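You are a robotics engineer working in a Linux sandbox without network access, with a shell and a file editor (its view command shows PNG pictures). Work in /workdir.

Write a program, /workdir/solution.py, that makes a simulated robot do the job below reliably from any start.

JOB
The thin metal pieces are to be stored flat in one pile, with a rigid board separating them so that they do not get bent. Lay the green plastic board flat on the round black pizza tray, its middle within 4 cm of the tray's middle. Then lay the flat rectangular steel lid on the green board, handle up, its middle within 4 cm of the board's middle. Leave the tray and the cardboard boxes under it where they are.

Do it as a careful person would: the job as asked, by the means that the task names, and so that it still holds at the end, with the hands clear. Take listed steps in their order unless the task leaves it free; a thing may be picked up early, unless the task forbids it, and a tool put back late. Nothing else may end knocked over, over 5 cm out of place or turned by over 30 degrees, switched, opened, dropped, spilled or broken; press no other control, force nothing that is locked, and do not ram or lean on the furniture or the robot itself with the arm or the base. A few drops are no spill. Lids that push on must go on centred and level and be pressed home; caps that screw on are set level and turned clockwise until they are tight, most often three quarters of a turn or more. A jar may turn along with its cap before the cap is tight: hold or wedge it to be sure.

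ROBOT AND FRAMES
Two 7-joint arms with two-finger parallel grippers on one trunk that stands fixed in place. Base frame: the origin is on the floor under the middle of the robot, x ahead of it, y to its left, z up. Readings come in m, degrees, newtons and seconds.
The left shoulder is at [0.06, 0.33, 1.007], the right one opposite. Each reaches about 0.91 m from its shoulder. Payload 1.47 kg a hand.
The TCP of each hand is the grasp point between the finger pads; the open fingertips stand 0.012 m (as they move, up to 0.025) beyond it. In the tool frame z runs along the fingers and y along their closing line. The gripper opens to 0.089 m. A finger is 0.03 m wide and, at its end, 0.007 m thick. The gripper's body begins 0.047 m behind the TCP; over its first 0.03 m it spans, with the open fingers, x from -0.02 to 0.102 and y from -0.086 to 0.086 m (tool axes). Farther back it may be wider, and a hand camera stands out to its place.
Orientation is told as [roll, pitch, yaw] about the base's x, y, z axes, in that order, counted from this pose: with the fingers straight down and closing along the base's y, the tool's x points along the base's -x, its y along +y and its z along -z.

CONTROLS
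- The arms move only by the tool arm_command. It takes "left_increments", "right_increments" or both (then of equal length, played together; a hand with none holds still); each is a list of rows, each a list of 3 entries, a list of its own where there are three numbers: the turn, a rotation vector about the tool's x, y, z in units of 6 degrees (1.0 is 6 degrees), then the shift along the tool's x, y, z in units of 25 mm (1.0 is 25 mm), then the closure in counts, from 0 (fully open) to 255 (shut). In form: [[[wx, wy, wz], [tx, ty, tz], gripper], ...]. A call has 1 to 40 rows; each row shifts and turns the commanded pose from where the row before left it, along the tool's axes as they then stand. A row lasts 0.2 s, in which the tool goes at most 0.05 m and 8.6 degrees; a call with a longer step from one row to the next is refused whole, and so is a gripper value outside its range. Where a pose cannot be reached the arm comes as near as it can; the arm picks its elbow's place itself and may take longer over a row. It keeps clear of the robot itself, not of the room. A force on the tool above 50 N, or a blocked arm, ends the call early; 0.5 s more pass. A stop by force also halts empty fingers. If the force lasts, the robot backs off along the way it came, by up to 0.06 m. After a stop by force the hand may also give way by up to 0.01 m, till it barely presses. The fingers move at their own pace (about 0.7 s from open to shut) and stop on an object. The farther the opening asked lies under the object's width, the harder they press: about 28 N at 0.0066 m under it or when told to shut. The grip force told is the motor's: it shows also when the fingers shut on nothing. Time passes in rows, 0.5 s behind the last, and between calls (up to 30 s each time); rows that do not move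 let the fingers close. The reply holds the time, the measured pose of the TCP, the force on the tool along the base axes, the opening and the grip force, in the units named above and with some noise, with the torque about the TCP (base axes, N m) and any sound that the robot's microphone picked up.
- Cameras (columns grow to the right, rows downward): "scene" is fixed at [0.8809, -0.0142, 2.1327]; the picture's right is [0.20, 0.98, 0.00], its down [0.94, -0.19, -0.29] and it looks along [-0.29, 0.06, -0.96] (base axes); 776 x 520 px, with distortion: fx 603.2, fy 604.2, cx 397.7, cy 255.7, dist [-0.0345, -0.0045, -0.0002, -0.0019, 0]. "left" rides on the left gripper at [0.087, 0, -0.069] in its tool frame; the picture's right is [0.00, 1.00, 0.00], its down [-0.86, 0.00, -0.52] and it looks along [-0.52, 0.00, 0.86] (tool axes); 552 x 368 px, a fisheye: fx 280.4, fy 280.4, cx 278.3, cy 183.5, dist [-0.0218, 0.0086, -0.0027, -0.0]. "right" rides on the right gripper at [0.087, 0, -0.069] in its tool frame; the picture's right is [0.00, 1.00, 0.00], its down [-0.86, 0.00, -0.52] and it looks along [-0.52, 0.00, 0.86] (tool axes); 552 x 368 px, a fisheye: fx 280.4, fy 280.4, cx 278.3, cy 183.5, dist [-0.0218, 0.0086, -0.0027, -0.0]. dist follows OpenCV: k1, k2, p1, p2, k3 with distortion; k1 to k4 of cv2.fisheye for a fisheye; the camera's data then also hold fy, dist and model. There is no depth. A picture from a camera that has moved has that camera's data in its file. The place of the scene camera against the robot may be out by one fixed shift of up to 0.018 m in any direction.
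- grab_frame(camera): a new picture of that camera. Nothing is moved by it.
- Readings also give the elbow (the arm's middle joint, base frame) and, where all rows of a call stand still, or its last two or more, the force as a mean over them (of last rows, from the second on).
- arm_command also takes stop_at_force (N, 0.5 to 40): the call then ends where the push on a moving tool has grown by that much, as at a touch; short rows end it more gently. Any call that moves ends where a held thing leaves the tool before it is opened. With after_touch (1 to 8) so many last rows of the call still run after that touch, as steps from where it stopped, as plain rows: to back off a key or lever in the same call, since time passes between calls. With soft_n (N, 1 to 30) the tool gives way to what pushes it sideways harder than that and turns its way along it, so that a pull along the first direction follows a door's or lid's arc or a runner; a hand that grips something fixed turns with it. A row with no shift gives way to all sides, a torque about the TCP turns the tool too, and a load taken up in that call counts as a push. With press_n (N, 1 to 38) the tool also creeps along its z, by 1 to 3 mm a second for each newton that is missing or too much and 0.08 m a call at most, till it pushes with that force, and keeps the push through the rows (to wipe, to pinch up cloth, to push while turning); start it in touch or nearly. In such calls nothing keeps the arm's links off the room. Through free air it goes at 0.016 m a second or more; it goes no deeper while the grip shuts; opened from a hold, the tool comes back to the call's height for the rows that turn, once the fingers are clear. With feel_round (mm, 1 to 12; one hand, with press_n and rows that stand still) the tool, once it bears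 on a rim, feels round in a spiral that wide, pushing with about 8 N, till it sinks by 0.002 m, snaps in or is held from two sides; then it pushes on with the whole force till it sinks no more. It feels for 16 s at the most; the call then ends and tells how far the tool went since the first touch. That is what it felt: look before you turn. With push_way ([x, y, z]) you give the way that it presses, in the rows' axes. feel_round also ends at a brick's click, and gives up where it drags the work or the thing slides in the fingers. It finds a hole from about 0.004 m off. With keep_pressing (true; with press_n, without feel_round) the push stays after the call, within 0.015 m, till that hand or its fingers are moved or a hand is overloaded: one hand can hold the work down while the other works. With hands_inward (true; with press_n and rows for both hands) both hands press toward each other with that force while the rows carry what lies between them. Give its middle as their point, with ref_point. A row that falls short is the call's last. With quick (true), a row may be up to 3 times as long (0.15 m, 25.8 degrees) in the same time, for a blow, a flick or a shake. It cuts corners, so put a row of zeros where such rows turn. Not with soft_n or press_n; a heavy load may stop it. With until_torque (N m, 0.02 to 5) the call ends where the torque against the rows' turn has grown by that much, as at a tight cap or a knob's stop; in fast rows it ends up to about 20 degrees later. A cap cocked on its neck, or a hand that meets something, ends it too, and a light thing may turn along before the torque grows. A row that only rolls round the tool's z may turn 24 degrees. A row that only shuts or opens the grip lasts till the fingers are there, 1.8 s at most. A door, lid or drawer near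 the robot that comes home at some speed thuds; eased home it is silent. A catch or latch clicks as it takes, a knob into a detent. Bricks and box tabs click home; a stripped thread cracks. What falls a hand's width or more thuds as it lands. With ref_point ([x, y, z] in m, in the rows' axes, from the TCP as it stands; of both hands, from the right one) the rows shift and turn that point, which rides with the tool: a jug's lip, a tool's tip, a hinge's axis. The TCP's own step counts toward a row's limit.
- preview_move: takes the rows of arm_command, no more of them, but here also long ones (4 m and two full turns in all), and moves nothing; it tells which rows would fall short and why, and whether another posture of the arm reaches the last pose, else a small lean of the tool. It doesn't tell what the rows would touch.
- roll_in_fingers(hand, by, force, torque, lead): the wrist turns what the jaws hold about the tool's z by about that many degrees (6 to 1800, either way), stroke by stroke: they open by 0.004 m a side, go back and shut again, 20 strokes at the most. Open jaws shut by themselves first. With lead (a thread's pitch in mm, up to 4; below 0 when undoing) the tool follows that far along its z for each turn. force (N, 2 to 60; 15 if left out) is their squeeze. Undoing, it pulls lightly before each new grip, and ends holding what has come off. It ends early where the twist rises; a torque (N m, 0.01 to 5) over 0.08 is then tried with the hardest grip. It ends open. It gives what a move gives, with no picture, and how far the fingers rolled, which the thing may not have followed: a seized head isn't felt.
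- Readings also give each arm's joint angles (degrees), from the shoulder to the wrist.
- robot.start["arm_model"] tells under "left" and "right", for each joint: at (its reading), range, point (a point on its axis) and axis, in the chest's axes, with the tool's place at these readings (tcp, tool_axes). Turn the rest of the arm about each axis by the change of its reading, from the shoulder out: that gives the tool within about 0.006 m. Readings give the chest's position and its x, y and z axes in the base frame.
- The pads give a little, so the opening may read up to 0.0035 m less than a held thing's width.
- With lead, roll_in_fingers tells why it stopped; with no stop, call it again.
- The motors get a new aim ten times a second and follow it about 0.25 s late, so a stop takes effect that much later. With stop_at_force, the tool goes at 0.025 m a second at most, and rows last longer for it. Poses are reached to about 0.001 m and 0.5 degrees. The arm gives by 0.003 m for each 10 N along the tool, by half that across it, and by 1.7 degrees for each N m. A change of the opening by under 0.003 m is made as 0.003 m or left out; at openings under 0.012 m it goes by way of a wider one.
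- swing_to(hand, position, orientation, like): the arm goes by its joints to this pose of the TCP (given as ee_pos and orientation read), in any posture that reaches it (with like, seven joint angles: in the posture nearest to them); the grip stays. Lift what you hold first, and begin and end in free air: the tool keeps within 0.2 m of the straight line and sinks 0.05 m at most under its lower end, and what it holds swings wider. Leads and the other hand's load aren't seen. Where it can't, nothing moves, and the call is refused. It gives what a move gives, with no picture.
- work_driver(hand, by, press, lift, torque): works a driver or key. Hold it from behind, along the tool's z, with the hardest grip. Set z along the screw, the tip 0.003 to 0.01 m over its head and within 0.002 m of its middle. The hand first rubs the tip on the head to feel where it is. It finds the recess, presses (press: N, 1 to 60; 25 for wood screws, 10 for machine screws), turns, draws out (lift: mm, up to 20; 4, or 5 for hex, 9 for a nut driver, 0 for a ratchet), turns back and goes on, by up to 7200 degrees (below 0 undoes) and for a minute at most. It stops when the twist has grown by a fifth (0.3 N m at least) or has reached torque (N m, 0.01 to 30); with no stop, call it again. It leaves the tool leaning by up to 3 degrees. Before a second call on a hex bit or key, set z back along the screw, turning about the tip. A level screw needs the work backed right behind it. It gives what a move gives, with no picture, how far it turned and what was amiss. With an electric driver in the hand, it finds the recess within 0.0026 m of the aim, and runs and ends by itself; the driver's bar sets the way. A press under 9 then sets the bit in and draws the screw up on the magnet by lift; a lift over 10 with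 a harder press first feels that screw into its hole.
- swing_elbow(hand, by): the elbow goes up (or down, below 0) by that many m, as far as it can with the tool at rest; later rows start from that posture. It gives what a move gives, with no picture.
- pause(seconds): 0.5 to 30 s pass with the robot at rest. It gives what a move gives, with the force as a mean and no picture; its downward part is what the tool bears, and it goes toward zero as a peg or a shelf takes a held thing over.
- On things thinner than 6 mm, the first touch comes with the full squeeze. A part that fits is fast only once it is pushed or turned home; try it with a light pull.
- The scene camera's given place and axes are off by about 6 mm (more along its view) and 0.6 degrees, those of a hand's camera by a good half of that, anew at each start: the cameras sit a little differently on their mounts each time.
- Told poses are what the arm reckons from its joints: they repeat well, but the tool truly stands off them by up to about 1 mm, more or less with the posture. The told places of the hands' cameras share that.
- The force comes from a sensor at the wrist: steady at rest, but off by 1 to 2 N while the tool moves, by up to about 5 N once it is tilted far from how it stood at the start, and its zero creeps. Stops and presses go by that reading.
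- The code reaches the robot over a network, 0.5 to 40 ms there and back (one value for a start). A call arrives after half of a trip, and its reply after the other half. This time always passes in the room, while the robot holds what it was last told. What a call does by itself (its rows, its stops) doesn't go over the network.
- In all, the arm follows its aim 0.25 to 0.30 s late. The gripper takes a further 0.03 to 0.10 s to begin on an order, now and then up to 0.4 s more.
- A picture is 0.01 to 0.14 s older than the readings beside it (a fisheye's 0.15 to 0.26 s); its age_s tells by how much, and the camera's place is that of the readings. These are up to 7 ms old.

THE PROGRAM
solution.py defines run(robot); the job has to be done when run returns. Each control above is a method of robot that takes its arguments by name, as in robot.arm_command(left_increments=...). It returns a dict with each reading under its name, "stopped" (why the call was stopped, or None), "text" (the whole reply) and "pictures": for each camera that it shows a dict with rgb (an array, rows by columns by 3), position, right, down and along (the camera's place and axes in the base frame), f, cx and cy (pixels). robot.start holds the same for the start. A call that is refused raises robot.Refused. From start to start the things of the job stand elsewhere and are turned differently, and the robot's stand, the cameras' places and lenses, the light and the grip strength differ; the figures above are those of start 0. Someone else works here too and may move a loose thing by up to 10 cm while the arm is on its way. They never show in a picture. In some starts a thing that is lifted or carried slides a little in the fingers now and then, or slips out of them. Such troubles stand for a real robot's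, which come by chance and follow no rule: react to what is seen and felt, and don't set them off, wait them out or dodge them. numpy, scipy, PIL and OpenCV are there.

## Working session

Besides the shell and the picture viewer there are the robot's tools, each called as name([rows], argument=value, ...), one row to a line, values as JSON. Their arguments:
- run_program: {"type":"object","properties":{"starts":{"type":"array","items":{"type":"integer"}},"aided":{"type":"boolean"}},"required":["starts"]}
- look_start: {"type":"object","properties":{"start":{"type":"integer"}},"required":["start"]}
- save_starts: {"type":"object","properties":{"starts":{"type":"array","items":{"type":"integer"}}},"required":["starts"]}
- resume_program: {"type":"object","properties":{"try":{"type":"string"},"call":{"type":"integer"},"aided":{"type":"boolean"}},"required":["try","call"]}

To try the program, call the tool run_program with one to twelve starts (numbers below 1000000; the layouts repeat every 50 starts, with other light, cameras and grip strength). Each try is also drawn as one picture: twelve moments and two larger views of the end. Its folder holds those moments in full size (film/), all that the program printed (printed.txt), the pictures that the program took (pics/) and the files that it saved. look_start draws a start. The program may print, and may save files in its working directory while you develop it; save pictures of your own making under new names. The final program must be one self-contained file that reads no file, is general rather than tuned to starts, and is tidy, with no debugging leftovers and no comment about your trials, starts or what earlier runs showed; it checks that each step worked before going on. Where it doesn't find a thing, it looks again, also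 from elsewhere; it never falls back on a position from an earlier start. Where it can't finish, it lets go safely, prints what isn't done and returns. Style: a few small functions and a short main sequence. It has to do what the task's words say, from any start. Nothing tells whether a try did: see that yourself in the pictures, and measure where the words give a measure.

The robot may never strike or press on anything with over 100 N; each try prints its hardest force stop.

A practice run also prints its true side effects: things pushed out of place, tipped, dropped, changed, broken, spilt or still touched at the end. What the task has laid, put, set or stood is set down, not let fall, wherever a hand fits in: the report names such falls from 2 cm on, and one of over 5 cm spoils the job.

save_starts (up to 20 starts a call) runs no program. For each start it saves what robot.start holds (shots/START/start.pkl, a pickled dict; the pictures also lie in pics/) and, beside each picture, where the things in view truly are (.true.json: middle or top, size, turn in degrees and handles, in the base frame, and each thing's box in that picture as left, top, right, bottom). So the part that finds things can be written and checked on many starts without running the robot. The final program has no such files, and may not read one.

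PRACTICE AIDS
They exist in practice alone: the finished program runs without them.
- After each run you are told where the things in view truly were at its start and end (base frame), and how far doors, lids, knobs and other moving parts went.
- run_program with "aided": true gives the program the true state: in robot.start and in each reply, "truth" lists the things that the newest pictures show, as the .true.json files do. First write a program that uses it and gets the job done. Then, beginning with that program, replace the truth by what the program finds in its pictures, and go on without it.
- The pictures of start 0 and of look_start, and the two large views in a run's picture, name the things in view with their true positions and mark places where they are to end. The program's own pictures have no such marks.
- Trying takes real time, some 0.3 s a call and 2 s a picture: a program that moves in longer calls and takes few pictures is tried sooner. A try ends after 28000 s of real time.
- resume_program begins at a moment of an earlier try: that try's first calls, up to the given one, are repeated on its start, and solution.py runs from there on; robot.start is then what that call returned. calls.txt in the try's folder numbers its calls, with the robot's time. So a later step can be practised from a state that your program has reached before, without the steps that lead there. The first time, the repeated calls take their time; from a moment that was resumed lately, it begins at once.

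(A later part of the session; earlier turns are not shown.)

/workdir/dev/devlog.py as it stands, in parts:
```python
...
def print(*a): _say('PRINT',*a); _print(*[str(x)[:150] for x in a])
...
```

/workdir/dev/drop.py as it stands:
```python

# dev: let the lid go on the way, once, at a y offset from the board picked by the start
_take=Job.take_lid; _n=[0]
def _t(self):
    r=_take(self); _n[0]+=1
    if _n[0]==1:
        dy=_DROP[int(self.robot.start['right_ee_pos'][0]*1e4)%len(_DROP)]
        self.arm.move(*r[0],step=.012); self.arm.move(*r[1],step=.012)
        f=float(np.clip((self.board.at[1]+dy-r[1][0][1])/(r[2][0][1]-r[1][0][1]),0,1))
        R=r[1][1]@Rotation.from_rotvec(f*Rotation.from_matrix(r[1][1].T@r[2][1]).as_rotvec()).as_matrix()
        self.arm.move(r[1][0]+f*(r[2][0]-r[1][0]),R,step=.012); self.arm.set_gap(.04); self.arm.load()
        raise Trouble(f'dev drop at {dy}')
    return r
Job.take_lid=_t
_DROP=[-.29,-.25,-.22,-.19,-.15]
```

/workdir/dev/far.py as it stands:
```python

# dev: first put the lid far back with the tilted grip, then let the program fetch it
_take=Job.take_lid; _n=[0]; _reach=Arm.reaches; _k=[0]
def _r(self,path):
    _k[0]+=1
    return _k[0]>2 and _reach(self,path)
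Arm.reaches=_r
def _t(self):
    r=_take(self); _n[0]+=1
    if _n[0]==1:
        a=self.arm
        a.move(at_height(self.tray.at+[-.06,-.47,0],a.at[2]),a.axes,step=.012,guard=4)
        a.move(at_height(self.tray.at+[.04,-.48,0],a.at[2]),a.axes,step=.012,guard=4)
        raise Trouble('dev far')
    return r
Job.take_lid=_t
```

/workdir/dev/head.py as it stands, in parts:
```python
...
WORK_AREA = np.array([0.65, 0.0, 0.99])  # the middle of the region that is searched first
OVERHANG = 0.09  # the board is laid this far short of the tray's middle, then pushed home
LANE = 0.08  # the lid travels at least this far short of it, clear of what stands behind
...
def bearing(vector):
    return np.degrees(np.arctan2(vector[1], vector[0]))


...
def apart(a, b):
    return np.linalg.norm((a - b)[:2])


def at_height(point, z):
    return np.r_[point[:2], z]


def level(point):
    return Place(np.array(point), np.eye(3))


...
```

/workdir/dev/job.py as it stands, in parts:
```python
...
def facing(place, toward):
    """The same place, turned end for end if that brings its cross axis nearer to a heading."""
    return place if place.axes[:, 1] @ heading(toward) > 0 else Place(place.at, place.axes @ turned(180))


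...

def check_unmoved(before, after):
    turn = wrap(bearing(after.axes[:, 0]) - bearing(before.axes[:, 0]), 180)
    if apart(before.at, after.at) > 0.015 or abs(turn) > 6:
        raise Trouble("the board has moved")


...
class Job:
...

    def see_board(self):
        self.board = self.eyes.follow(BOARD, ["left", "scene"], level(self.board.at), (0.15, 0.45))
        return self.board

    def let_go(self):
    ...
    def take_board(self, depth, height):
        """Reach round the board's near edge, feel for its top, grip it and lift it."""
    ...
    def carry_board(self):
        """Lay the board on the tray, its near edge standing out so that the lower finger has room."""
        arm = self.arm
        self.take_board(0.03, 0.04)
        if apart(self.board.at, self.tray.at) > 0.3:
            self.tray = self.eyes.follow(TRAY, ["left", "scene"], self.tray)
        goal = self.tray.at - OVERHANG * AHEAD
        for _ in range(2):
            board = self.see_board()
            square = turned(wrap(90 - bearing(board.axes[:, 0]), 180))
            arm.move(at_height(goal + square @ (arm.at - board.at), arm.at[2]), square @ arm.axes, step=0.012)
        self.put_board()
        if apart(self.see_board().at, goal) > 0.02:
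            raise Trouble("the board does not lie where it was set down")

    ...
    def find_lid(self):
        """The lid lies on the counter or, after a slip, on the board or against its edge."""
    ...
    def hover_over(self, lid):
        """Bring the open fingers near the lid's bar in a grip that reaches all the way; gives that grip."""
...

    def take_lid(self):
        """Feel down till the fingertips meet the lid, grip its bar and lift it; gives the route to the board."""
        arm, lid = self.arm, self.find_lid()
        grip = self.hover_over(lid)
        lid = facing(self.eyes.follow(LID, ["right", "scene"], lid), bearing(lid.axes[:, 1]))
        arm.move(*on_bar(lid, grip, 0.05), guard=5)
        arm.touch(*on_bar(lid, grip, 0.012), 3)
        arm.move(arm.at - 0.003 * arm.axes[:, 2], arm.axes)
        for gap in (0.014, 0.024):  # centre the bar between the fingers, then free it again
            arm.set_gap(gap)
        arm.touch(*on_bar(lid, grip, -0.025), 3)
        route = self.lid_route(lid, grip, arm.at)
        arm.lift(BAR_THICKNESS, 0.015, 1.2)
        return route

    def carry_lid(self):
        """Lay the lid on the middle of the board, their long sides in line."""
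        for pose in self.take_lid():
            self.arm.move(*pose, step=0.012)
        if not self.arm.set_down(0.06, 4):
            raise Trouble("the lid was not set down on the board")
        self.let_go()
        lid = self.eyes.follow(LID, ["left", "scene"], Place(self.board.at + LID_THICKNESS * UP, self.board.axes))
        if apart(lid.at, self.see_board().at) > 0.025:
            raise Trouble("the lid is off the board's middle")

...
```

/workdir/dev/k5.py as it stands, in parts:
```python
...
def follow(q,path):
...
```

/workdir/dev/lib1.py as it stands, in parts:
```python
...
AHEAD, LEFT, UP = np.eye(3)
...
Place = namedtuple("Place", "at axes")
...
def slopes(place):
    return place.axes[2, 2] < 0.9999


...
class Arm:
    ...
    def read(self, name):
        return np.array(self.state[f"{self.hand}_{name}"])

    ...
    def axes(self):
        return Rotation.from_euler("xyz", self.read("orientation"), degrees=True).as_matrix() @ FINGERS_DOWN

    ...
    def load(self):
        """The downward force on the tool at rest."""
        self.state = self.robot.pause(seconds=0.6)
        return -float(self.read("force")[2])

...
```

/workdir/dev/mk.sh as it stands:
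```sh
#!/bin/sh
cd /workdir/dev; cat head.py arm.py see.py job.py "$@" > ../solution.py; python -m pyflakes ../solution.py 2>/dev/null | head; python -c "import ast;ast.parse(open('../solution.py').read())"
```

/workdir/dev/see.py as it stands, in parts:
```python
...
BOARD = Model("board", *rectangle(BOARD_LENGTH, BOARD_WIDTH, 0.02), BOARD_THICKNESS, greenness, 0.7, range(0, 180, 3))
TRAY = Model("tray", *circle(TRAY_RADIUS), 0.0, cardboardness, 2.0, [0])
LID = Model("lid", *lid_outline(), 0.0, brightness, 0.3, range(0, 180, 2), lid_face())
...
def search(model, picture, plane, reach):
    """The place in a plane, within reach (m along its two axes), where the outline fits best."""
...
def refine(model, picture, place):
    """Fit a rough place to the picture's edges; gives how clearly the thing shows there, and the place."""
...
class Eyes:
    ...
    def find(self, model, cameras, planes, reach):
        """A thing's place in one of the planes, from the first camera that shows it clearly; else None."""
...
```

```bash
cd /workdir; sed -E 's/ q \[[^]]*\]//; s/stopped in row.*/STOP/' runs/021_start61/log.txt | awk '{if($1~/arm_c|pause|swing/)t=$2; if(t>56&&t<150)print}' | cut -c1-150
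```

```text
   arm_c 56.2 r [0.5076, 0.3171, 0.9836] F [-2.3, 0.1, -1.3] M [0.12, -0.17, -0.21] gap 0.0695 0.0  
      see#14 left board 0.94 [0.602, 0.35, 0.993] yaw -88 tilt 0 err [-1, 2, -5] 0.5 true [0.603, 0.348, 0.989] tilt 0
   arm_c 59.7 r [0.5071, 0.3173, 0.9627] F [-2.3, 0.1, 0.3] M [0.08, -0.15, -0.23] gap 0.07 1.0 STOP
   arm_c 60.9 r [0.5077, 0.3166, 0.9884] F [-2.2, 0.3, -1.4] M [0.12, -0.18, -0.24] gap 0.0695 0.0  
   pause 62.0 r [0.5077, 0.3166, 0.9886] F [-2.0, 0.4, -1.4] M [0.13, -0.19, -0.24] gap 0.0695 0.1  
   arm_c 63.2 r [0.5074, 0.3165, 0.9889] F [-2.1, -0.3, -0.7] M [0.12, -0.13, -0.23] gap 0.018 27.8  
   arm_c 66.6 r [0.5076, 0.3163, 1.0284] F [-1.8, 0.5, -10.1] M [-0.18, 0.68, -0.25] gap 0.018 27.9  
   pause 67.8 r [0.5076, 0.3174, 1.0293] F [-1.8, 0.3, -9.7] M [-0.19, 0.72, -0.21] gap 0.018 27.6  
      see#15 left tray 0.83 [0.672, -0.009, 0.97] yaw 1 tilt 0 err [2, 1, -8] 0.0 true [0.67, -0.01, 0.969] tilt 0
      see#16 left board 0.58 [0.642, 0.323, 0.941] yaw -88 tilt 0 err [39, -26, -96] -0.4 true [0.603, 0.349, 1.028] tilt 1
   arm_c 74.4 r [0.4458, -0.011, 1.0278] F [-1.6, 0.1, -10.1] M [-0.15, 0.69, -0.15] gap 0.018 27.8  
      see#17 left board 0.66 [0.573, -0.015, 0.92] yaw -90 tilt 0 err [31, -33, -115] 0.1 true [0.542, 0.018, 1.026] tilt 1
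   arm_c 75.3 r [0.4553, -0.0036, 1.0268] F [-2.2, 0.1, -9.9] M [-0.15, 0.71, -0.19] gap 0.018 27.9  
   arm_c 80.9 r [0.4551, -0.0033, 0.9857] F [-1.8, 0.2, -5.1] M [0.01, 0.25, -0.21] gap 0.018 27.6 STOP
   pause 82.1 r [0.4551, -0.0032, 0.9858] F [-1.9, 0.0, -5.3] M [0.22, 0.15, -0.14] gap 0.018 28.3  
   arm_c 84.3 r [0.4546, -0.003, 0.9838] F [-2.0, 0.3, -1.3] M [0.1, -0.16, -0.2] gap 0.0316 0.0  
   pause 85.4 r [0.4547, -0.0031, 0.9835] F [-1.8, 0.4, -1.4] M [0.12, -0.18, -0.21] gap 0.0316 0.1  
   arm_c 89.2 r [0.3821, -0.0258, 1.1321] F [-1.9, 0.1, -1.5] M [0.11, -0.2, -0.18] gap 0.0316 0.1  
      see#18 left board 0.66 [0.571, 0.01, 0.926] yaw -90 tilt 0 err [20, -16, -69] 0.1 true [0.551, 0.026, 0.986] tilt 0
PRINT Trouble: the board does not lie where it was set down
   pause 90.5 r [0.382, -0.0257, 1.132] F [-1.8, -0.2, -1.5] M [0.11, -0.2, -0.14] gap 0.0316 0.0  
      see#19 left board 0.66 [0.571, 0.011, 0.924] yaw -90 tilt 0 err [20, -15, -71] 0.2 true [0.551, 0.026, 0.986] tilt 0
   swing 92.1 r [0.4012, 0.0063, 1.0348] F [-1.5, 0.0, -1.7] M [0.07, -0.24, -0.06] gap 0.0316 0.0  
   arm_c 93.3 r [0.4011, 0.0063, 1.0348] F [-1.7, 0.0, -1.5] M [0.08, -0.22, -0.07] gap 0.0695 0.0  
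      see#20 left board 0.65 [0.571, 0.011, 0.926] yaw -90 tilt 0 err [20, -15, -69] 0.2 true [0.551, 0.026, 0.986] tilt 0
   arm_c 95.1 r [0.4009, 0.0068, 0.9151] F [-1.8, -0.3, -1.4] M [0.07, -0.2, -0.01] gap 0.0695 0.0  
   arm_c 98.7 r [0.462, 0.0097, 0.9136] F [-3.8, -0.5, -1.5] M [0.05, -0.2, -0.1] gap 0.07 0.2 STOP
PRINT Trouble: the right hand did not get to [0.476 0.011 0.915]: STOP
   pause 99.8 r [0.4614, 0.0099, 0.9147] F [-3.9, 1.0, -1.6] M [0.06, -0.21, -0.1] gap 0.0695 0.2  
   arm_c 104.6 r [0.3876, 0.0097, 1.1326] F [-1.8, 0.1, -1.7] M [0.08, -0.24, -0.1] gap 0.0695 0.1  
      see#21 left board 1.00 [0.554, 0.027, 0.99] yaw -90 tilt 0 err [3, 1, -5] 0.3 true [0.551, 0.026, 0.986] tilt 0
   swing 105.8 r [0.3835, 0.0159, 1.1007] F [-2.0, 0.0, -1.4] M [0.07, -0.2, -0.06] gap 0.0695 0.0  
   arm_c 106.6 r [0.3835, 0.0158, 1.1008] F [-1.8, -0.1, -1.4] M [0.08, -0.2, -0.06] gap 0.0695 0.1  
      see#22 left board 1.00 [0.554, 0.027, 0.99] yaw -90 tilt 0 err [3, 1, -5] 0.3 true [0.551, 0.026, 0.986] tilt 0
   arm_c 108.4 r [0.3841, 0.0166, 0.9799] F [-1.5, 0.2, -1.8] M [0.06, -0.25, -0.1] gap 0.0695 0.0  
   arm_c 112.0 r [0.4599, 0.0266, 0.9808] F [-1.8, -0.4, -1.5] M [0.08, -0.22, -0.01] gap 0.0695 0.0  
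      see#23 left board 1.00 [0.554, 0.027, 0.99] yaw -90 tilt 0 err [3, 1, -5] 0.3 true [0.551, 0.026, 0.986] tilt 0
   arm_c 115.5 r [0.4595, 0.0263, 0.9598] F [-1.7, -0.2, 0.5] M [0.05, -0.24, -0.04] gap 0.07 1.0 STOP
   arm_c 116.7 r [0.4586, 0.0271, 0.9854] F [-1.5, 0.0, -1.6] M [0.07, -0.23, -0.08] gap 0.0695 0.1  
   pause 117.8 r [0.4587, 0.0271, 0.9851] F [-1.9, 0.1, -1.8] M [0.07, -0.26, -0.09] gap 0.0695 0.1  
   arm_c 119.2 r [0.4585, 0.0271, 0.9861] F [-1.7, -0.1, 0.8] M [0.07, -0.3, -0.09] gap 0.018 28.2  
   arm_c 122.0 r [0.4586, 0.0273, 1.0243] F [-1.9, 0.1, -10.5] M [0.07, 0.58, -0.08] gap 0.018 28.0  
   pause 123.1 r [0.4585, 0.0274, 1.0239] F [-2.2, -0.1, -10.6] M [0.08, 0.56, -0.05] gap 0.018 27.5  
      see#24 left board 0.98 [0.553, 0.027, 1.024] yaw -90 tilt 0 err [2, 0, -7] 0.5 true [0.551, 0.027, 1.022] tilt 1
   arm_c 125.5 r [0.488, -0.0076, 1.0252] F [-2.2, 0.0, -10.7] M [0.08, 0.56, -0.08] gap 0.018 28.0  
      see#25 left board 0.97 [0.583, -0.012, 1.023] yaw 90 tilt 0 err [2, -3, -10] 0.8 true [0.581, -0.009, 1.024] tilt 1
   arm_c 126.5 r [0.4868, -0.0043, 1.0255] F [-1.8, 0.4, -10.7] M [0.08, 0.57, -0.1] gap 0.018 28.3  
   arm_c 131.8 r [0.4869, -0.0042, 0.9858] F [-1.7, -0.1, -5.5] M [-0.01, 0.14, -0.07] gap 0.018 28.0 STOP
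   pause 133.0 r [0.4869, -0.0042, 0.9859] F [-2.0, 0.1, -6.1] M [0.21, -0.01, -0.08] gap 0.018 28.3  
   arm_c 135.2 r [0.487, -0.0043, 0.9851] F [-1.9, -0.1, -1.7] M [0.07, -0.25, -0.05] gap 0.0316 0.1  
   pause 136.3 r [0.4866, -0.0041, 0.9846] F [-2.1, 0.1, -1.8] M [0.06, -0.25, -0.08] gap 0.0316 0.0  
   arm_c 139.9 r [0.4112, -0.0037, 1.1343] F [-2.0, -0.1, -1.9] M [0.07, -0.27, -0.05] gap 0.0316 0.1  
      see#26 left board 0.98 [0.583, -0.007, 0.988] yaw 90 tilt 0 err [3, -1, -7] 0.8 true [0.58, -0.006, 0.986] tilt 0
      see#27 left board 0.98 [0.583, -0.008, 0.987] yaw 90 tilt 0 err [3, -2, -8] 0.9 true [0.58, -0.006, 0.986] tilt 0
   swing 143.1 r [0.4131, -0.008, 1.1362] F [-0.1, -0.1, -0.8] M [0.02, 0.0, 0.0] gap 0.0316 0.1  
   arm_c 144.2 r [0.4129, -0.008, 1.1358] F [0.0, -0.2, -1.0] M [0.03, 0.0, 0.01] gap 0.0887 0.0  
      see#28 left board 0.98 [0.583, -0.008, 0.987] yaw 90 tilt 0 err [3, -2, -8] 0.8 true [0.58, -0.006, 0.986] tilt 0
   arm_c 146.2 r [0.4134, -0.0079, 0.9965] F [-0.2, 0.3, -0.9] M [-0.02, -0.01, 0.0] gap 0.0887 0.1  
```

View /workdir/runs/021_start61/film.png

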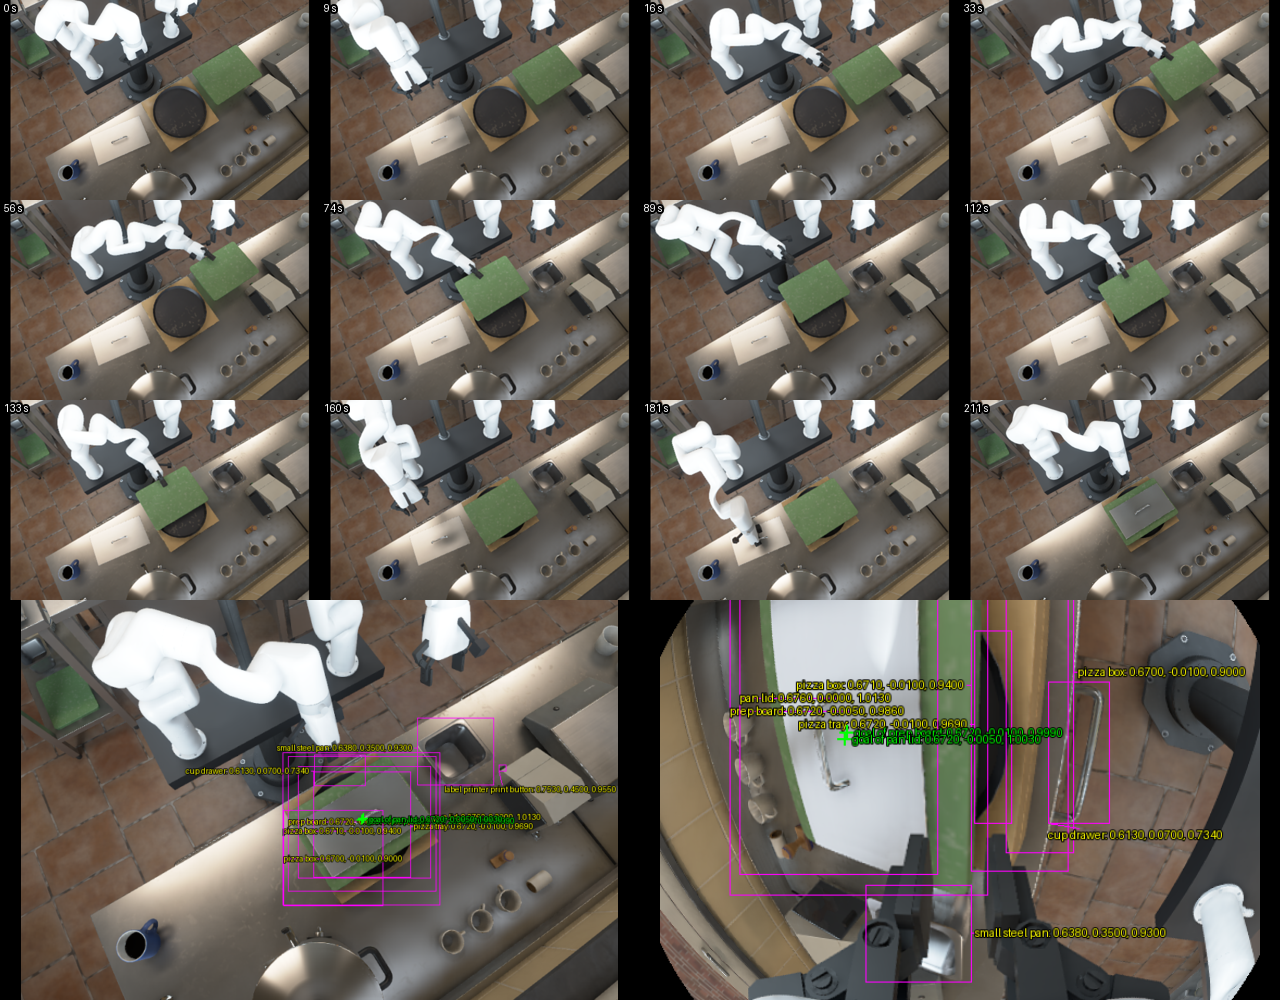

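```bash
cd /workdir/dev; cat head.py arm.py see.py > lib1.py; cat > v4.py <<'E'
import pickle,sys,glob,time,numpy as np
from multiprocessing import Pool
from lib1 import *
OFF=[-.04,-.03,-.02,-.01,.01,.02,.03,.04]
MOD={'board':BOARD,'tray':TRAY,'lid':LID}
def one(f):
    L=pickle.load(open(f,'rb')); out=[]; n={}
    for i,e in enumerate(L):
        if not e['fits']: continue
        name,q,p,p0=max(e['fits'],key=lambda x:x[1]); p=Place(*p)
        if q<.5 or slopes(p): continue
        key=(name,e['cam']); n[key]=n.get(key,0)+1
        if name=='board' and e['cam']=='left' and n[key]%5!=1: continue
        if name=='tray' and n[key]>1: continue
        pic=dict(e['pic'],gap=e['gap'],position=np.array(e['pic']['position'])+e['shift']); row=[]; t=time.time()
        for o in OFF:
            s,pl=refine(MOD[name],pic,search(MOD[name],pic,Place(p.at+o*UP,p.axes),(.08,.08)))
            row.append([s,np.linalg.norm(pl.at-p.at)*1000])
        out.append((key,row,(time.time()-t)/len(OFF)))
    return out
if __name__=='__main__':
    R=sum(Pool(2).map(one,sorted(glob.glob('../runs/018_*/log.pkl')+glob.glob('../runs/014_*/log.pkl'))),[])
    for key in sorted({r[0] for r in R}):
        A=np.array([r[1] for r in R if r[0]==key]); bad=A[...,1]>8
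        print(key,len(A),'t',np.mean([r[2] for r in R if r[0]==key]).round(2),'bad',bad.sum(0),'bad&accepted',(bad&(A[...,0]>.45)).sum(0),'max bad score',np.where(bad,A[...,0],0).max().round(2))
E
OMP_NUM_THREADS=1 timeout 570 python v4.py
```

```text
('board', 'left') 58 t 0.12 bad [0 0 0 0 0 0 0 0] bad&accepted [0 0 0 0 0 0 0 0] max bad score 0.0
('board', 'scene') 16 t 0.13 bad [0 0 0 0 0 0 0 0] bad&accepted [0 0 0 0 0 0 0 0] max bad score 0.0
('lid', 'left') 16 t 0.22 bad [0 0 0 0 0 2 2 2] bad&accepted [0 0 0 0 0 2 1 2] max bad score 0.52
('lid', 'right') 32 t 0.22 bad [ 5  2  1  1  2  5  5 13] bad&accepted [3 2 1 1 2 4 3 2] max bad score 0.83
('lid', 'scene') 2 t 0.23 bad [2 2 1 0 0 0 0 0] bad&accepted [2 2 1 0 0 0 0 0] max bad score 0.7
('tray', 'left') 16 t 0.05 bad [0 0 0 0 0 0 0 0] bad&accepted [0 0 0 0 0 0 0 0] max bad score 0.0
('tray', 'scene') 16 t 0.06 bad [0 0 0 0 0 0 0 0] bad&accepted [0 0 0 0 0 0 0 0] max bad score 0.0
```

```bash
cd /workdir/dev; cat > v5.py <<'E'
import pickle,sys,glob,time,numpy as np
from multiprocessing import Pool
from lib1 import *
def one(f):
    L=pickle.load(open(f,'rb')); out=[]; prev=None
    for i,e in enumerate(L):
        if not e['fits'] or e['fits'][0][0]!='lid': continue
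        name,q,p,p0=max(e['fits'],key=lambda x:x[1]-.12*slopes(Place(*x[2]))); p=Place(*p)
        t=[t for t in e['truth'] if t['name']=='pan lid']
        if len(e['fits'])==1 and t and not slopes(p) and prev is not None:
            c=np.array(t[0]['centre'])-[0,0,.013]
            pic=dict(e['pic'],gap=e['gap'],position=np.array(e['pic']['position'])+e['shift'])
            base=prev if e['cam']=='right' else Place(np.array(p0[0]),np.eye(3))
            fits=[refine(LID,pic,search(LID,pic,Place(base.at+o*UP,base.axes),(.13,.13))) for o in (0,-.012,.012)]
            b=max(fits,key=lambda x:x[0])
            out.append(f"{f.split('/')[2]} {e['cam']:5s} plane dz {(base.at-c)[2]*1000:4.0f} "+' | '.join(f"{s:.2f} {np.rint((pl.at-c)*1000).astype(int)}" for s,pl in fits))
        prev=p if len(e['fits'])>1 else prev
    return out
if __name__=='__main__':
    for l in sorted(sum(Pool(2).map(one,sorted(glob.glob('../runs/018_*/log.pkl')+glob.glob('../runs/014_*/log.pkl')+glob.glob('../runs/02[01]_*/log.pkl'))),[]),key=lambda l:l.split()[1]): print(l)
E
OMP_NUM_THREADS=1 timeout 570 python v5.py
```

```text
014_start58 left  plane dz   -6 0.89 [  1  -6 -14] | 0.89 [  1  -6 -15] | 0.89 [  1  -5 -14]
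014_start59 left  plane dz  -14 0.65 [  5   1 -14] | 0.65 [  5   0 -15] | 0.65 [  4   1 -14]
014_start61 left  plane dz  -12 0.81 [ 3  2 -3] | 0.81 [ 3  2 -4] | 0.78 [ 2  3 -3]
014_start62 left  plane dz   -7 0.58 [ 0  3 -3] | 0.58 [ 0  2 -3] | 0.58 [ 0  3 -2]
014_start63 left  plane dz  -14 0.83 [  4   1 -11] | 0.83 [  4   1 -12] | 0.83 [  4   1 -11]
014_start65 left  plane dz  -11 0.53 [ 5  2 -8] | 0.53 [ 5  2 -8] | 0.50 [ 5  2 -8]
018_start51 left  plane dz   -6 0.88 [  3  -4 -10] | 0.88 [  3  -4 -10] | 0.88 [ 3 -4 -9]
018_start53 left  plane dz   -6 0.81 [ 4  2 -5] | 0.81 [ 4  2 -5] | 0.81 [ 4  3 -4]
018_start54 left  plane dz  -11 0.82 [  1  -3 -13] | 0.82 [  1  -3 -14] | 0.82 [  1  -3 -13]
018_start56 left  plane dz  -14 0.83 [  7  -1 -12] | 0.83 [  7  -2 -13] | 0.83 [  7  -1 -12]
018_start60 left  plane dz   -6 0.79 [ 1 -5 -7] | 0.79 [ 1 -5 -7] | 0.79 [ 1 -5 -6]
018_start62 left  plane dz   -7 0.69 [ 1  3 -2] | 0.67 [ 1  3 -2] | 0.67 [ 1  3 -1]
018_start63 left  plane dz  -15 0.83 [  4   2 -10] | 0.83 [  4   1 -10] | 0.83 [  4   2 -10]
018_start73 left  plane dz   -7 0.65 [ 3 -1 -2] | 0.65 [ 3 -2 -3] | 0.67 [ 3 -1 -2]
018_start75 left  plane dz   -9 0.61 [ -2  -6 -14] | 0.61 [ -2  -6 -14] | 0.61 [ -2  -6 -14]
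018_start78 left  plane dz   -5 0.63 [ 6 -1 -5] | 0.63 [ 6 -1 -5] | 0.63 [ 5  0 -5]
020_start69 left  plane dz   -1 0.83 [ 4  3 -3] | 0.83 [ 3  3 -3] | 0.83 [ 3  3 -3]
020_start78 left  plane dz   -3 0.72 [3 1 0] | 0.69 [3 1 0] | 0.69 [3 1 0]
021_start60 left  plane dz   -5 0.64 [ 2 -4 -6] | 0.64 [ 2 -5 -6] | 0.64 [ 2 -4 -5]
021_start61 left  plane dz   -9 0.78 [ 2  1 -5] | 0.78 [ 2  1 -5] | 0.78 [ 2  2 -5]
021_start78 left  plane dz   -4 0.81 [ 7 -1 -6] | 0.81 [ 7 -2 -6] | 0.81 [ 6 -1 -5]
014_start58 right plane dz  -10 0.74 [  1   4 -12] | 0.74 [  1   4 -12] | 0.74 [  1   4 -11]
014_start58 right plane dz  -10 0.55 [ 2  6 -8] | 0.55 [ 2  6 -8] | 0.55 [ 2  6 -7]
014_start59 right plane dz   -0 0.59 [-4 -1  3] | 0.57 [-4 -1  3] | 0.57 [-4 -1  2]
014_start59 right plane dz   -3 0.78 [-2  2 -1] | 0.77 [-2  2 -1] | 0.77 [-1 -1  0]
014_start59 right plane dz   -3 0.52 [ 1 -5  5] | 0.53 [ 1 -6  5] | 0.52 [ 1 -6  5]
014_start61 right plane dz    2 0.52 [ 0 -9  2] | 0.49 [ 0 -8  2] | 0.51 [ 0 -8  3]
014_start61 right plane dz    2 0.38 [ 2 -7  3] | 0.44 [ 8 26  4] | 0.40 [ 2 -7  3]
014_start62 right plane dz   -3 0.55 [5 0 1] | 0.55 [5 0 0] | 0.58 [6 3 0]
014_start62 right plane dz   -3 0.03 [-11  43   7] | -0.02 [-94 -56  -3] | 0.13 [-86 -63  23]
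014_start65 right plane dz  -10 0.78 [ 7  9 -8] | 0.77 [ 7  9 -8] | 0.78 [ 7  9 -8]
014_start65 right plane dz  -10 0.06 [-82 -84  -4] | 0.06 [-84 -77 -11] | 0.05 [-75 -88  12]
014_start65 right plane dz  -11 0.68 [ 5  1 -2] | 0.67 [ 5  4 -4] | 0.70 [ 5  1 -1]
014_start65 right plane dz  -11 0.54 [ 6  6 -6] | 0.05 [-83 -80  -8] | 0.49 [ 7  2 -3]
018_start51 right plane dz  -14 0.75 [ 7  2 -9] | 0.75 [ 7  2 -9] | 0.75 [ 7  2 -9]
018_start53 right plane dz  -10 0.85 [-1  4 -6] | 0.85 [-1  5 -6] | 0.83 [-1  4 -6]
018_start56 right plane dz   -5 0.77 [ 2 -4 -8] | 0.78 [ 2 -4 -8] | 0.77 [ 2 -5 -8]
018_start60 right plane dz   -7 0.79 [ 1  4 -5] | 0.81 [ 2  4 -5] | 0.81 [ 2  4 -5]
018_start60 right plane dz   -6 0.82 [ 2  1 -6] | 0.81 [ 1  1 -6] | 0.82 [ 2  1 -6]
018_start62 right plane dz   -2 0.62 [ 7  1 -2] | 0.62 [ 7  1 -3] | 0.62 [ 7  1 -2]
018_start62 right plane dz   -3 0.62 [ 4  1 -1] | 0.58 [ 1 -4  4] | 0.60 [2 2 1]
018_start63 right plane dz    2 0.71 [ 4 -4  2] | 0.71 [ 4 -4  2] | 0.71 [ 4 -4  2]
018_start73 right plane dz   -5 0.79 [ 1 -2  0] | 0.79 [ 1 -2 -1] | 0.79 [ 1 -2  0]
018_start73 right plane dz   -6 0.82 [ 6  2 -2] | 0.82 [ 6  2 -3] | 0.82 [ 6  2 -2]
018_start75 right plane dz   -5 0.78 [-7  6 -4] | 0.78 [-7  6 -4] | 0.78 [-7  6 -4]
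018_start78 right plane dz   -2 0.79 [ 8  4 -4] | 0.79 [ 8  4 -4] | 0.79 [ 8  4 -4]
020_start69 right plane dz   -7 0.76 [ 2 -4 -1] | 0.76 [ 2 -4 -1] | 0.76 [ 2 -4 -1]
020_start69 right plane dz   -8 0.81 [-2 -8 -5] | 0.77 [ -4  -8 -11] | 0.82 [-2 -8 -5]
020_start78 right plane dz    0 0.83 [ 8  6 -2] | 0.83 [ 8  6 -2] | 0.83 [ 9  6 -2]
020_start78 right plane dz   -5 0.57 [-8  5 -2] | 0.59 [-7  5 -2] | 0.13 [-52  11   1]
021_start60 right plane dz  -10 0.81 [-2  4 -3] | 0.81 [-2  4 -3] | 0.81 [-2  4 -3]
021_start60 right plane dz   -6 0.81 [ 7  3 -6] | 0.79 [ 2  3 -6] | 0.81 [ 1  3 -7]
021_start61 right plane dz    3 0.60 [ 2 -8  4] | 0.60 [ 2 -8  4] | 0.60 [ 2 -8  4]
021_start78 right plane dz   -0 0.82 [ 6  5 -4] | 0.79 [10  5 -5] | 0.82 [ 7  5 -4]
014_start61 scene plane dz    2 0.68 [ -1  -1 -15] | 0.68 [ -2  -1 -17] | 0.68 [ -1  -1 -14]
014_start62 scene plane dz    1 0.53 [  3  -4 -22] | 0.53 [  3  -4 -24] | 0.53 [  3  -3 -20]
014_start65 scene plane dz   -3 0.43 [  1  -2 -15] | 0.46 [  1  -4 -18] | 0.43 [  2   0 -10]
```

```bash
cd /workdir/dev; grep -E "right lid" ../runs/018_start54/log.txt ../runs/014_start63/log.txt | cut -c1-170; python - <<'E'
s=open('job.py').read()
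def rep(a,b):
    global s
    assert s.count(a)==1,a
    s=s.replace(a,b)
rep('''    def see_board(self):
        self.board = self.eyes.follow(BOARD, ["left", "scene"], level(self.board.at), (0.15, 0.45))
        return self.board
''','''    def see_board(self, raised=0.0):
        plane = level(at_height(self.board.at, self.board_start[2] + raised))
        self.board = self.eyes.follow(BOARD, ["left", "scene"], plane, (0.15, 0.45))
        return self.board
''')
rep("self.take_board(0.03, 0.04)","self.take_board(0.03, CARRY_HEIGHT)")
rep('''            board = self.see_board()
            square''','''            board = self.see_board(CARRY_HEIGHT)
            square''')
rep('''    def take_lid(self):
        """Feel down till the fingertips meet the lid, grip its bar and lift it; gives the route to the board."""
        arm, lid = self.arm, self.find_lid()
        grip = self.hover_over(lid)
        lid = facing(self.eyes.follow(LID, ["right", "scene"], lid), bearing(lid.axes[:, 1]))
''','''    def take_lid(self, lid):
        """Feel down till the fingertips meet the lid, grip its bar and lift it; gives the route to the board."""
        arm, grip = self.arm, self.hover_over(lid)
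        lid = facing(self.eyes.find(LID, ["right", "scene"], [lid], (0.13, 0.13)) or lid, bearing(lid.axes[:, 1]))
''')
rep('''        for pose in self.take_lid():
''','''        lid = self.find_lid()
        if lies_on(lid, self.board):
            return
        for pose in self.take_lid(lid):
''')
rep('''        if apart(lid.at, self.see_board().at) > 0.025:
''','''        if not lies_on(lid, self.see_board()):
''')
rep('''def check_unmoved(''','''def lies_on(upper, lower):
    return np.linalg.norm((upper.at - lower.at) * [1, 1, 0.3]) < 0.025 and not slopes(upper)


def check_unmoved(''')
s=s.replace("np.linalg.norm((upper.at - lower.at) * [1, 1, 0.3]) < 0.025 and not slopes(upper)","apart(upper.at, lower.at) < 0.025 and not slopes(upper)")
open('job.py','w').write(s)
h=open('head.py').read()
h=h.replace("OVERHANG = ","CARRY_HEIGHT = 0.04  # the board is carried this far over its support\nOVERHANG = ")
open('head.py','w').write(h)
E
sed -i 's/def _t(self):/def _t(self,lid):/; s/r=_take(self);/r=_take(self,lid);/' drop.py far.py; ./mk.sh devlog.py
```

```text
../runs/018_start54/log.txt:      see#21 right lid 0.79 [0.617, -0.416, 0.885] yaw -78 tilt 0 err [4, 1, 0] 0.5 true [0.613, -0.417, 0.898] tilt 0
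../runs/018_start54/log.txt:      see#21 right lid -0.04 [0.59, -0.065, 0.991] yaw 90 tilt 0 err [-23, 352, 106] -11.2 true [0.613, -0.417, 0.898] tilt 0
../runs/018_start54/log.txt:      see#21 right lid 0.93 [0.617, -0.416, 0.883] yaw -78 tilt 5 err [4, 1, -2] 0.7 true [0.613, -0.417, 0.898] tilt 0
../runs/018_start54/log.txt:      see#21 right lid 0.92 [0.617, -0.416, 0.883] yaw -78 tilt 5 err [4, 1, -2] 0.8 true [0.613, -0.417, 0.898] tilt 0
../runs/018_start54/log.txt:      see#21 right lid 0.92 [0.617, -0.416, 0.883] yaw -78 tilt 5 err [4, 1, -2] 0.8 true [0.613, -0.417, 0.898] tilt 0
../runs/018_start54/log.txt:      see#21 right lid 0.31 [0.522, -0.379, 0.857] yaw 89 tilt 36 err [-91, 38, -28] -12.2 true [0.613, -0.417, 0.898] tilt 0
../runs/018_start54/log.txt:      see#22 right lid 0.79 [0.613, -0.419, 0.881] yaw -79 tilt 3 err [0, -2, -4] -0.2 true [0.613, -0.417, 0.898] tilt 0
../runs/014_start63/log.txt:      see#16 right lid 0.88 [0.6, -0.365, 0.887] yaw 67 tilt 0 err [3, 7, 2] 0.4 true [0.597, -0.372, 0.898] tilt 0
../runs/014_start63/log.txt:      see#16 right lid -0.11 [0.642, -0.019, 0.997] yaw 90 tilt 0 err [45, 353, 112] 22.7 true [0.597, -0.372, 0.898] tilt 0
../runs/014_start63/log.txt:      see#16 right lid 0.89 [0.6, -0.365, 0.884] yaw 68 tilt 4 err [3, 7, -1] 0.7 true [0.597, -0.372, 0.898] tilt 0
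../runs/014_start63/log.txt:      see#16 right lid 0.90 [0.601, -0.365, 0.882] yaw 68 tilt 4 err [4, 7, -3] 0.8 true [0.597, -0.372, 0.898] tilt 0
../runs/014_start63/log.txt:      see#16 right lid 0.54 [0.587, -0.36, 0.945] yaw 82 tilt 38 err [-10, 12, 60] 15.4 true [0.597, -0.372, 0.898] tilt 0
../runs/014_start63/log.txt:      see#16 right lid 0.21 [0.717, -0.305, 0.846] yaw 88 tilt 52 err [120, 67, -39] 20.9 true [0.597, -0.372, 0.898] tilt 0
../runs/014_start63/log.txt:      see#17 right lid 0.75 [0.599, -0.377, 0.885] yaw 67 tilt 3 err [2, -5, 0] 0.1 true [0.597, -0.372, 0.898] tilt 0
../runs/014_start63/log.txt:      see#18 right lid 0.58 [0.593, -0.383, 0.888] yaw 68 tilt 2 err [-4, -11, 3] 0.7 true [0.597, -0.372, 0.898] tilt 0
../runs/014_start63/log.txt:      see#20 right lid 0.59 [0.588, -0.252, 0.915] yaw -90 tilt 0 err [3, 29, -35] 0.2 true [0.585, -0.281, 0.963] tilt 26
../runs/014_start63/log.txt:      see#20 right lid 0.18 [0.707, -0.192, 0.994] yaw 1 tilt 0 err [122, 89, 44] -89.1 true [0.585, -0.281, 0.963] tilt 26
../runs/014_start63/log.txt:      see#20 right lid 0.93 [0.593, -0.262, 0.95] yaw 89 tilt 20 err [8, 19, 0] -1.3 true [0.585, -0.281, 0.963] tilt 26
../runs/014_start63/log.txt:      see#20 right lid 0.93 [0.593, -0.262, 0.95] yaw 89 tilt 20 err [8, 19, 0] -1.3 true [0.585, -0.281, 0.963] tilt 26
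../runs/014_start63/log.txt:      see#20 right lid 0.93 [0.593, -0.262, 0.95] yaw 89 tilt 20 err [8, 19, 0] -1.3 true [0.585, -0.281, 0.963] tilt 26
../runs/014_start63/log.txt:      see#20 right lid 0.92 [0.593, -0.262, 0.95] yaw 89 tilt 20 err [8, 19, 0] -1.3 true [0.585, -0.281, 0.963] tilt 26
../runs/014_start63/log.txt:      see#21 right lid 0.71 [0.59, -0.281, 0.956] yaw 89 tilt 24 err [5, 0, 6] -0.8 true [0.585, -0.281, 0.963] tilt 26
../runs/014_start63/log.txt:      see#22 right lid 0.59 [0.589, -0.282, 0.951] yaw -89 tilt 26 err [4, -1, 1] 1.2 true [0.585, -0.281, 0.963] tilt 26
```

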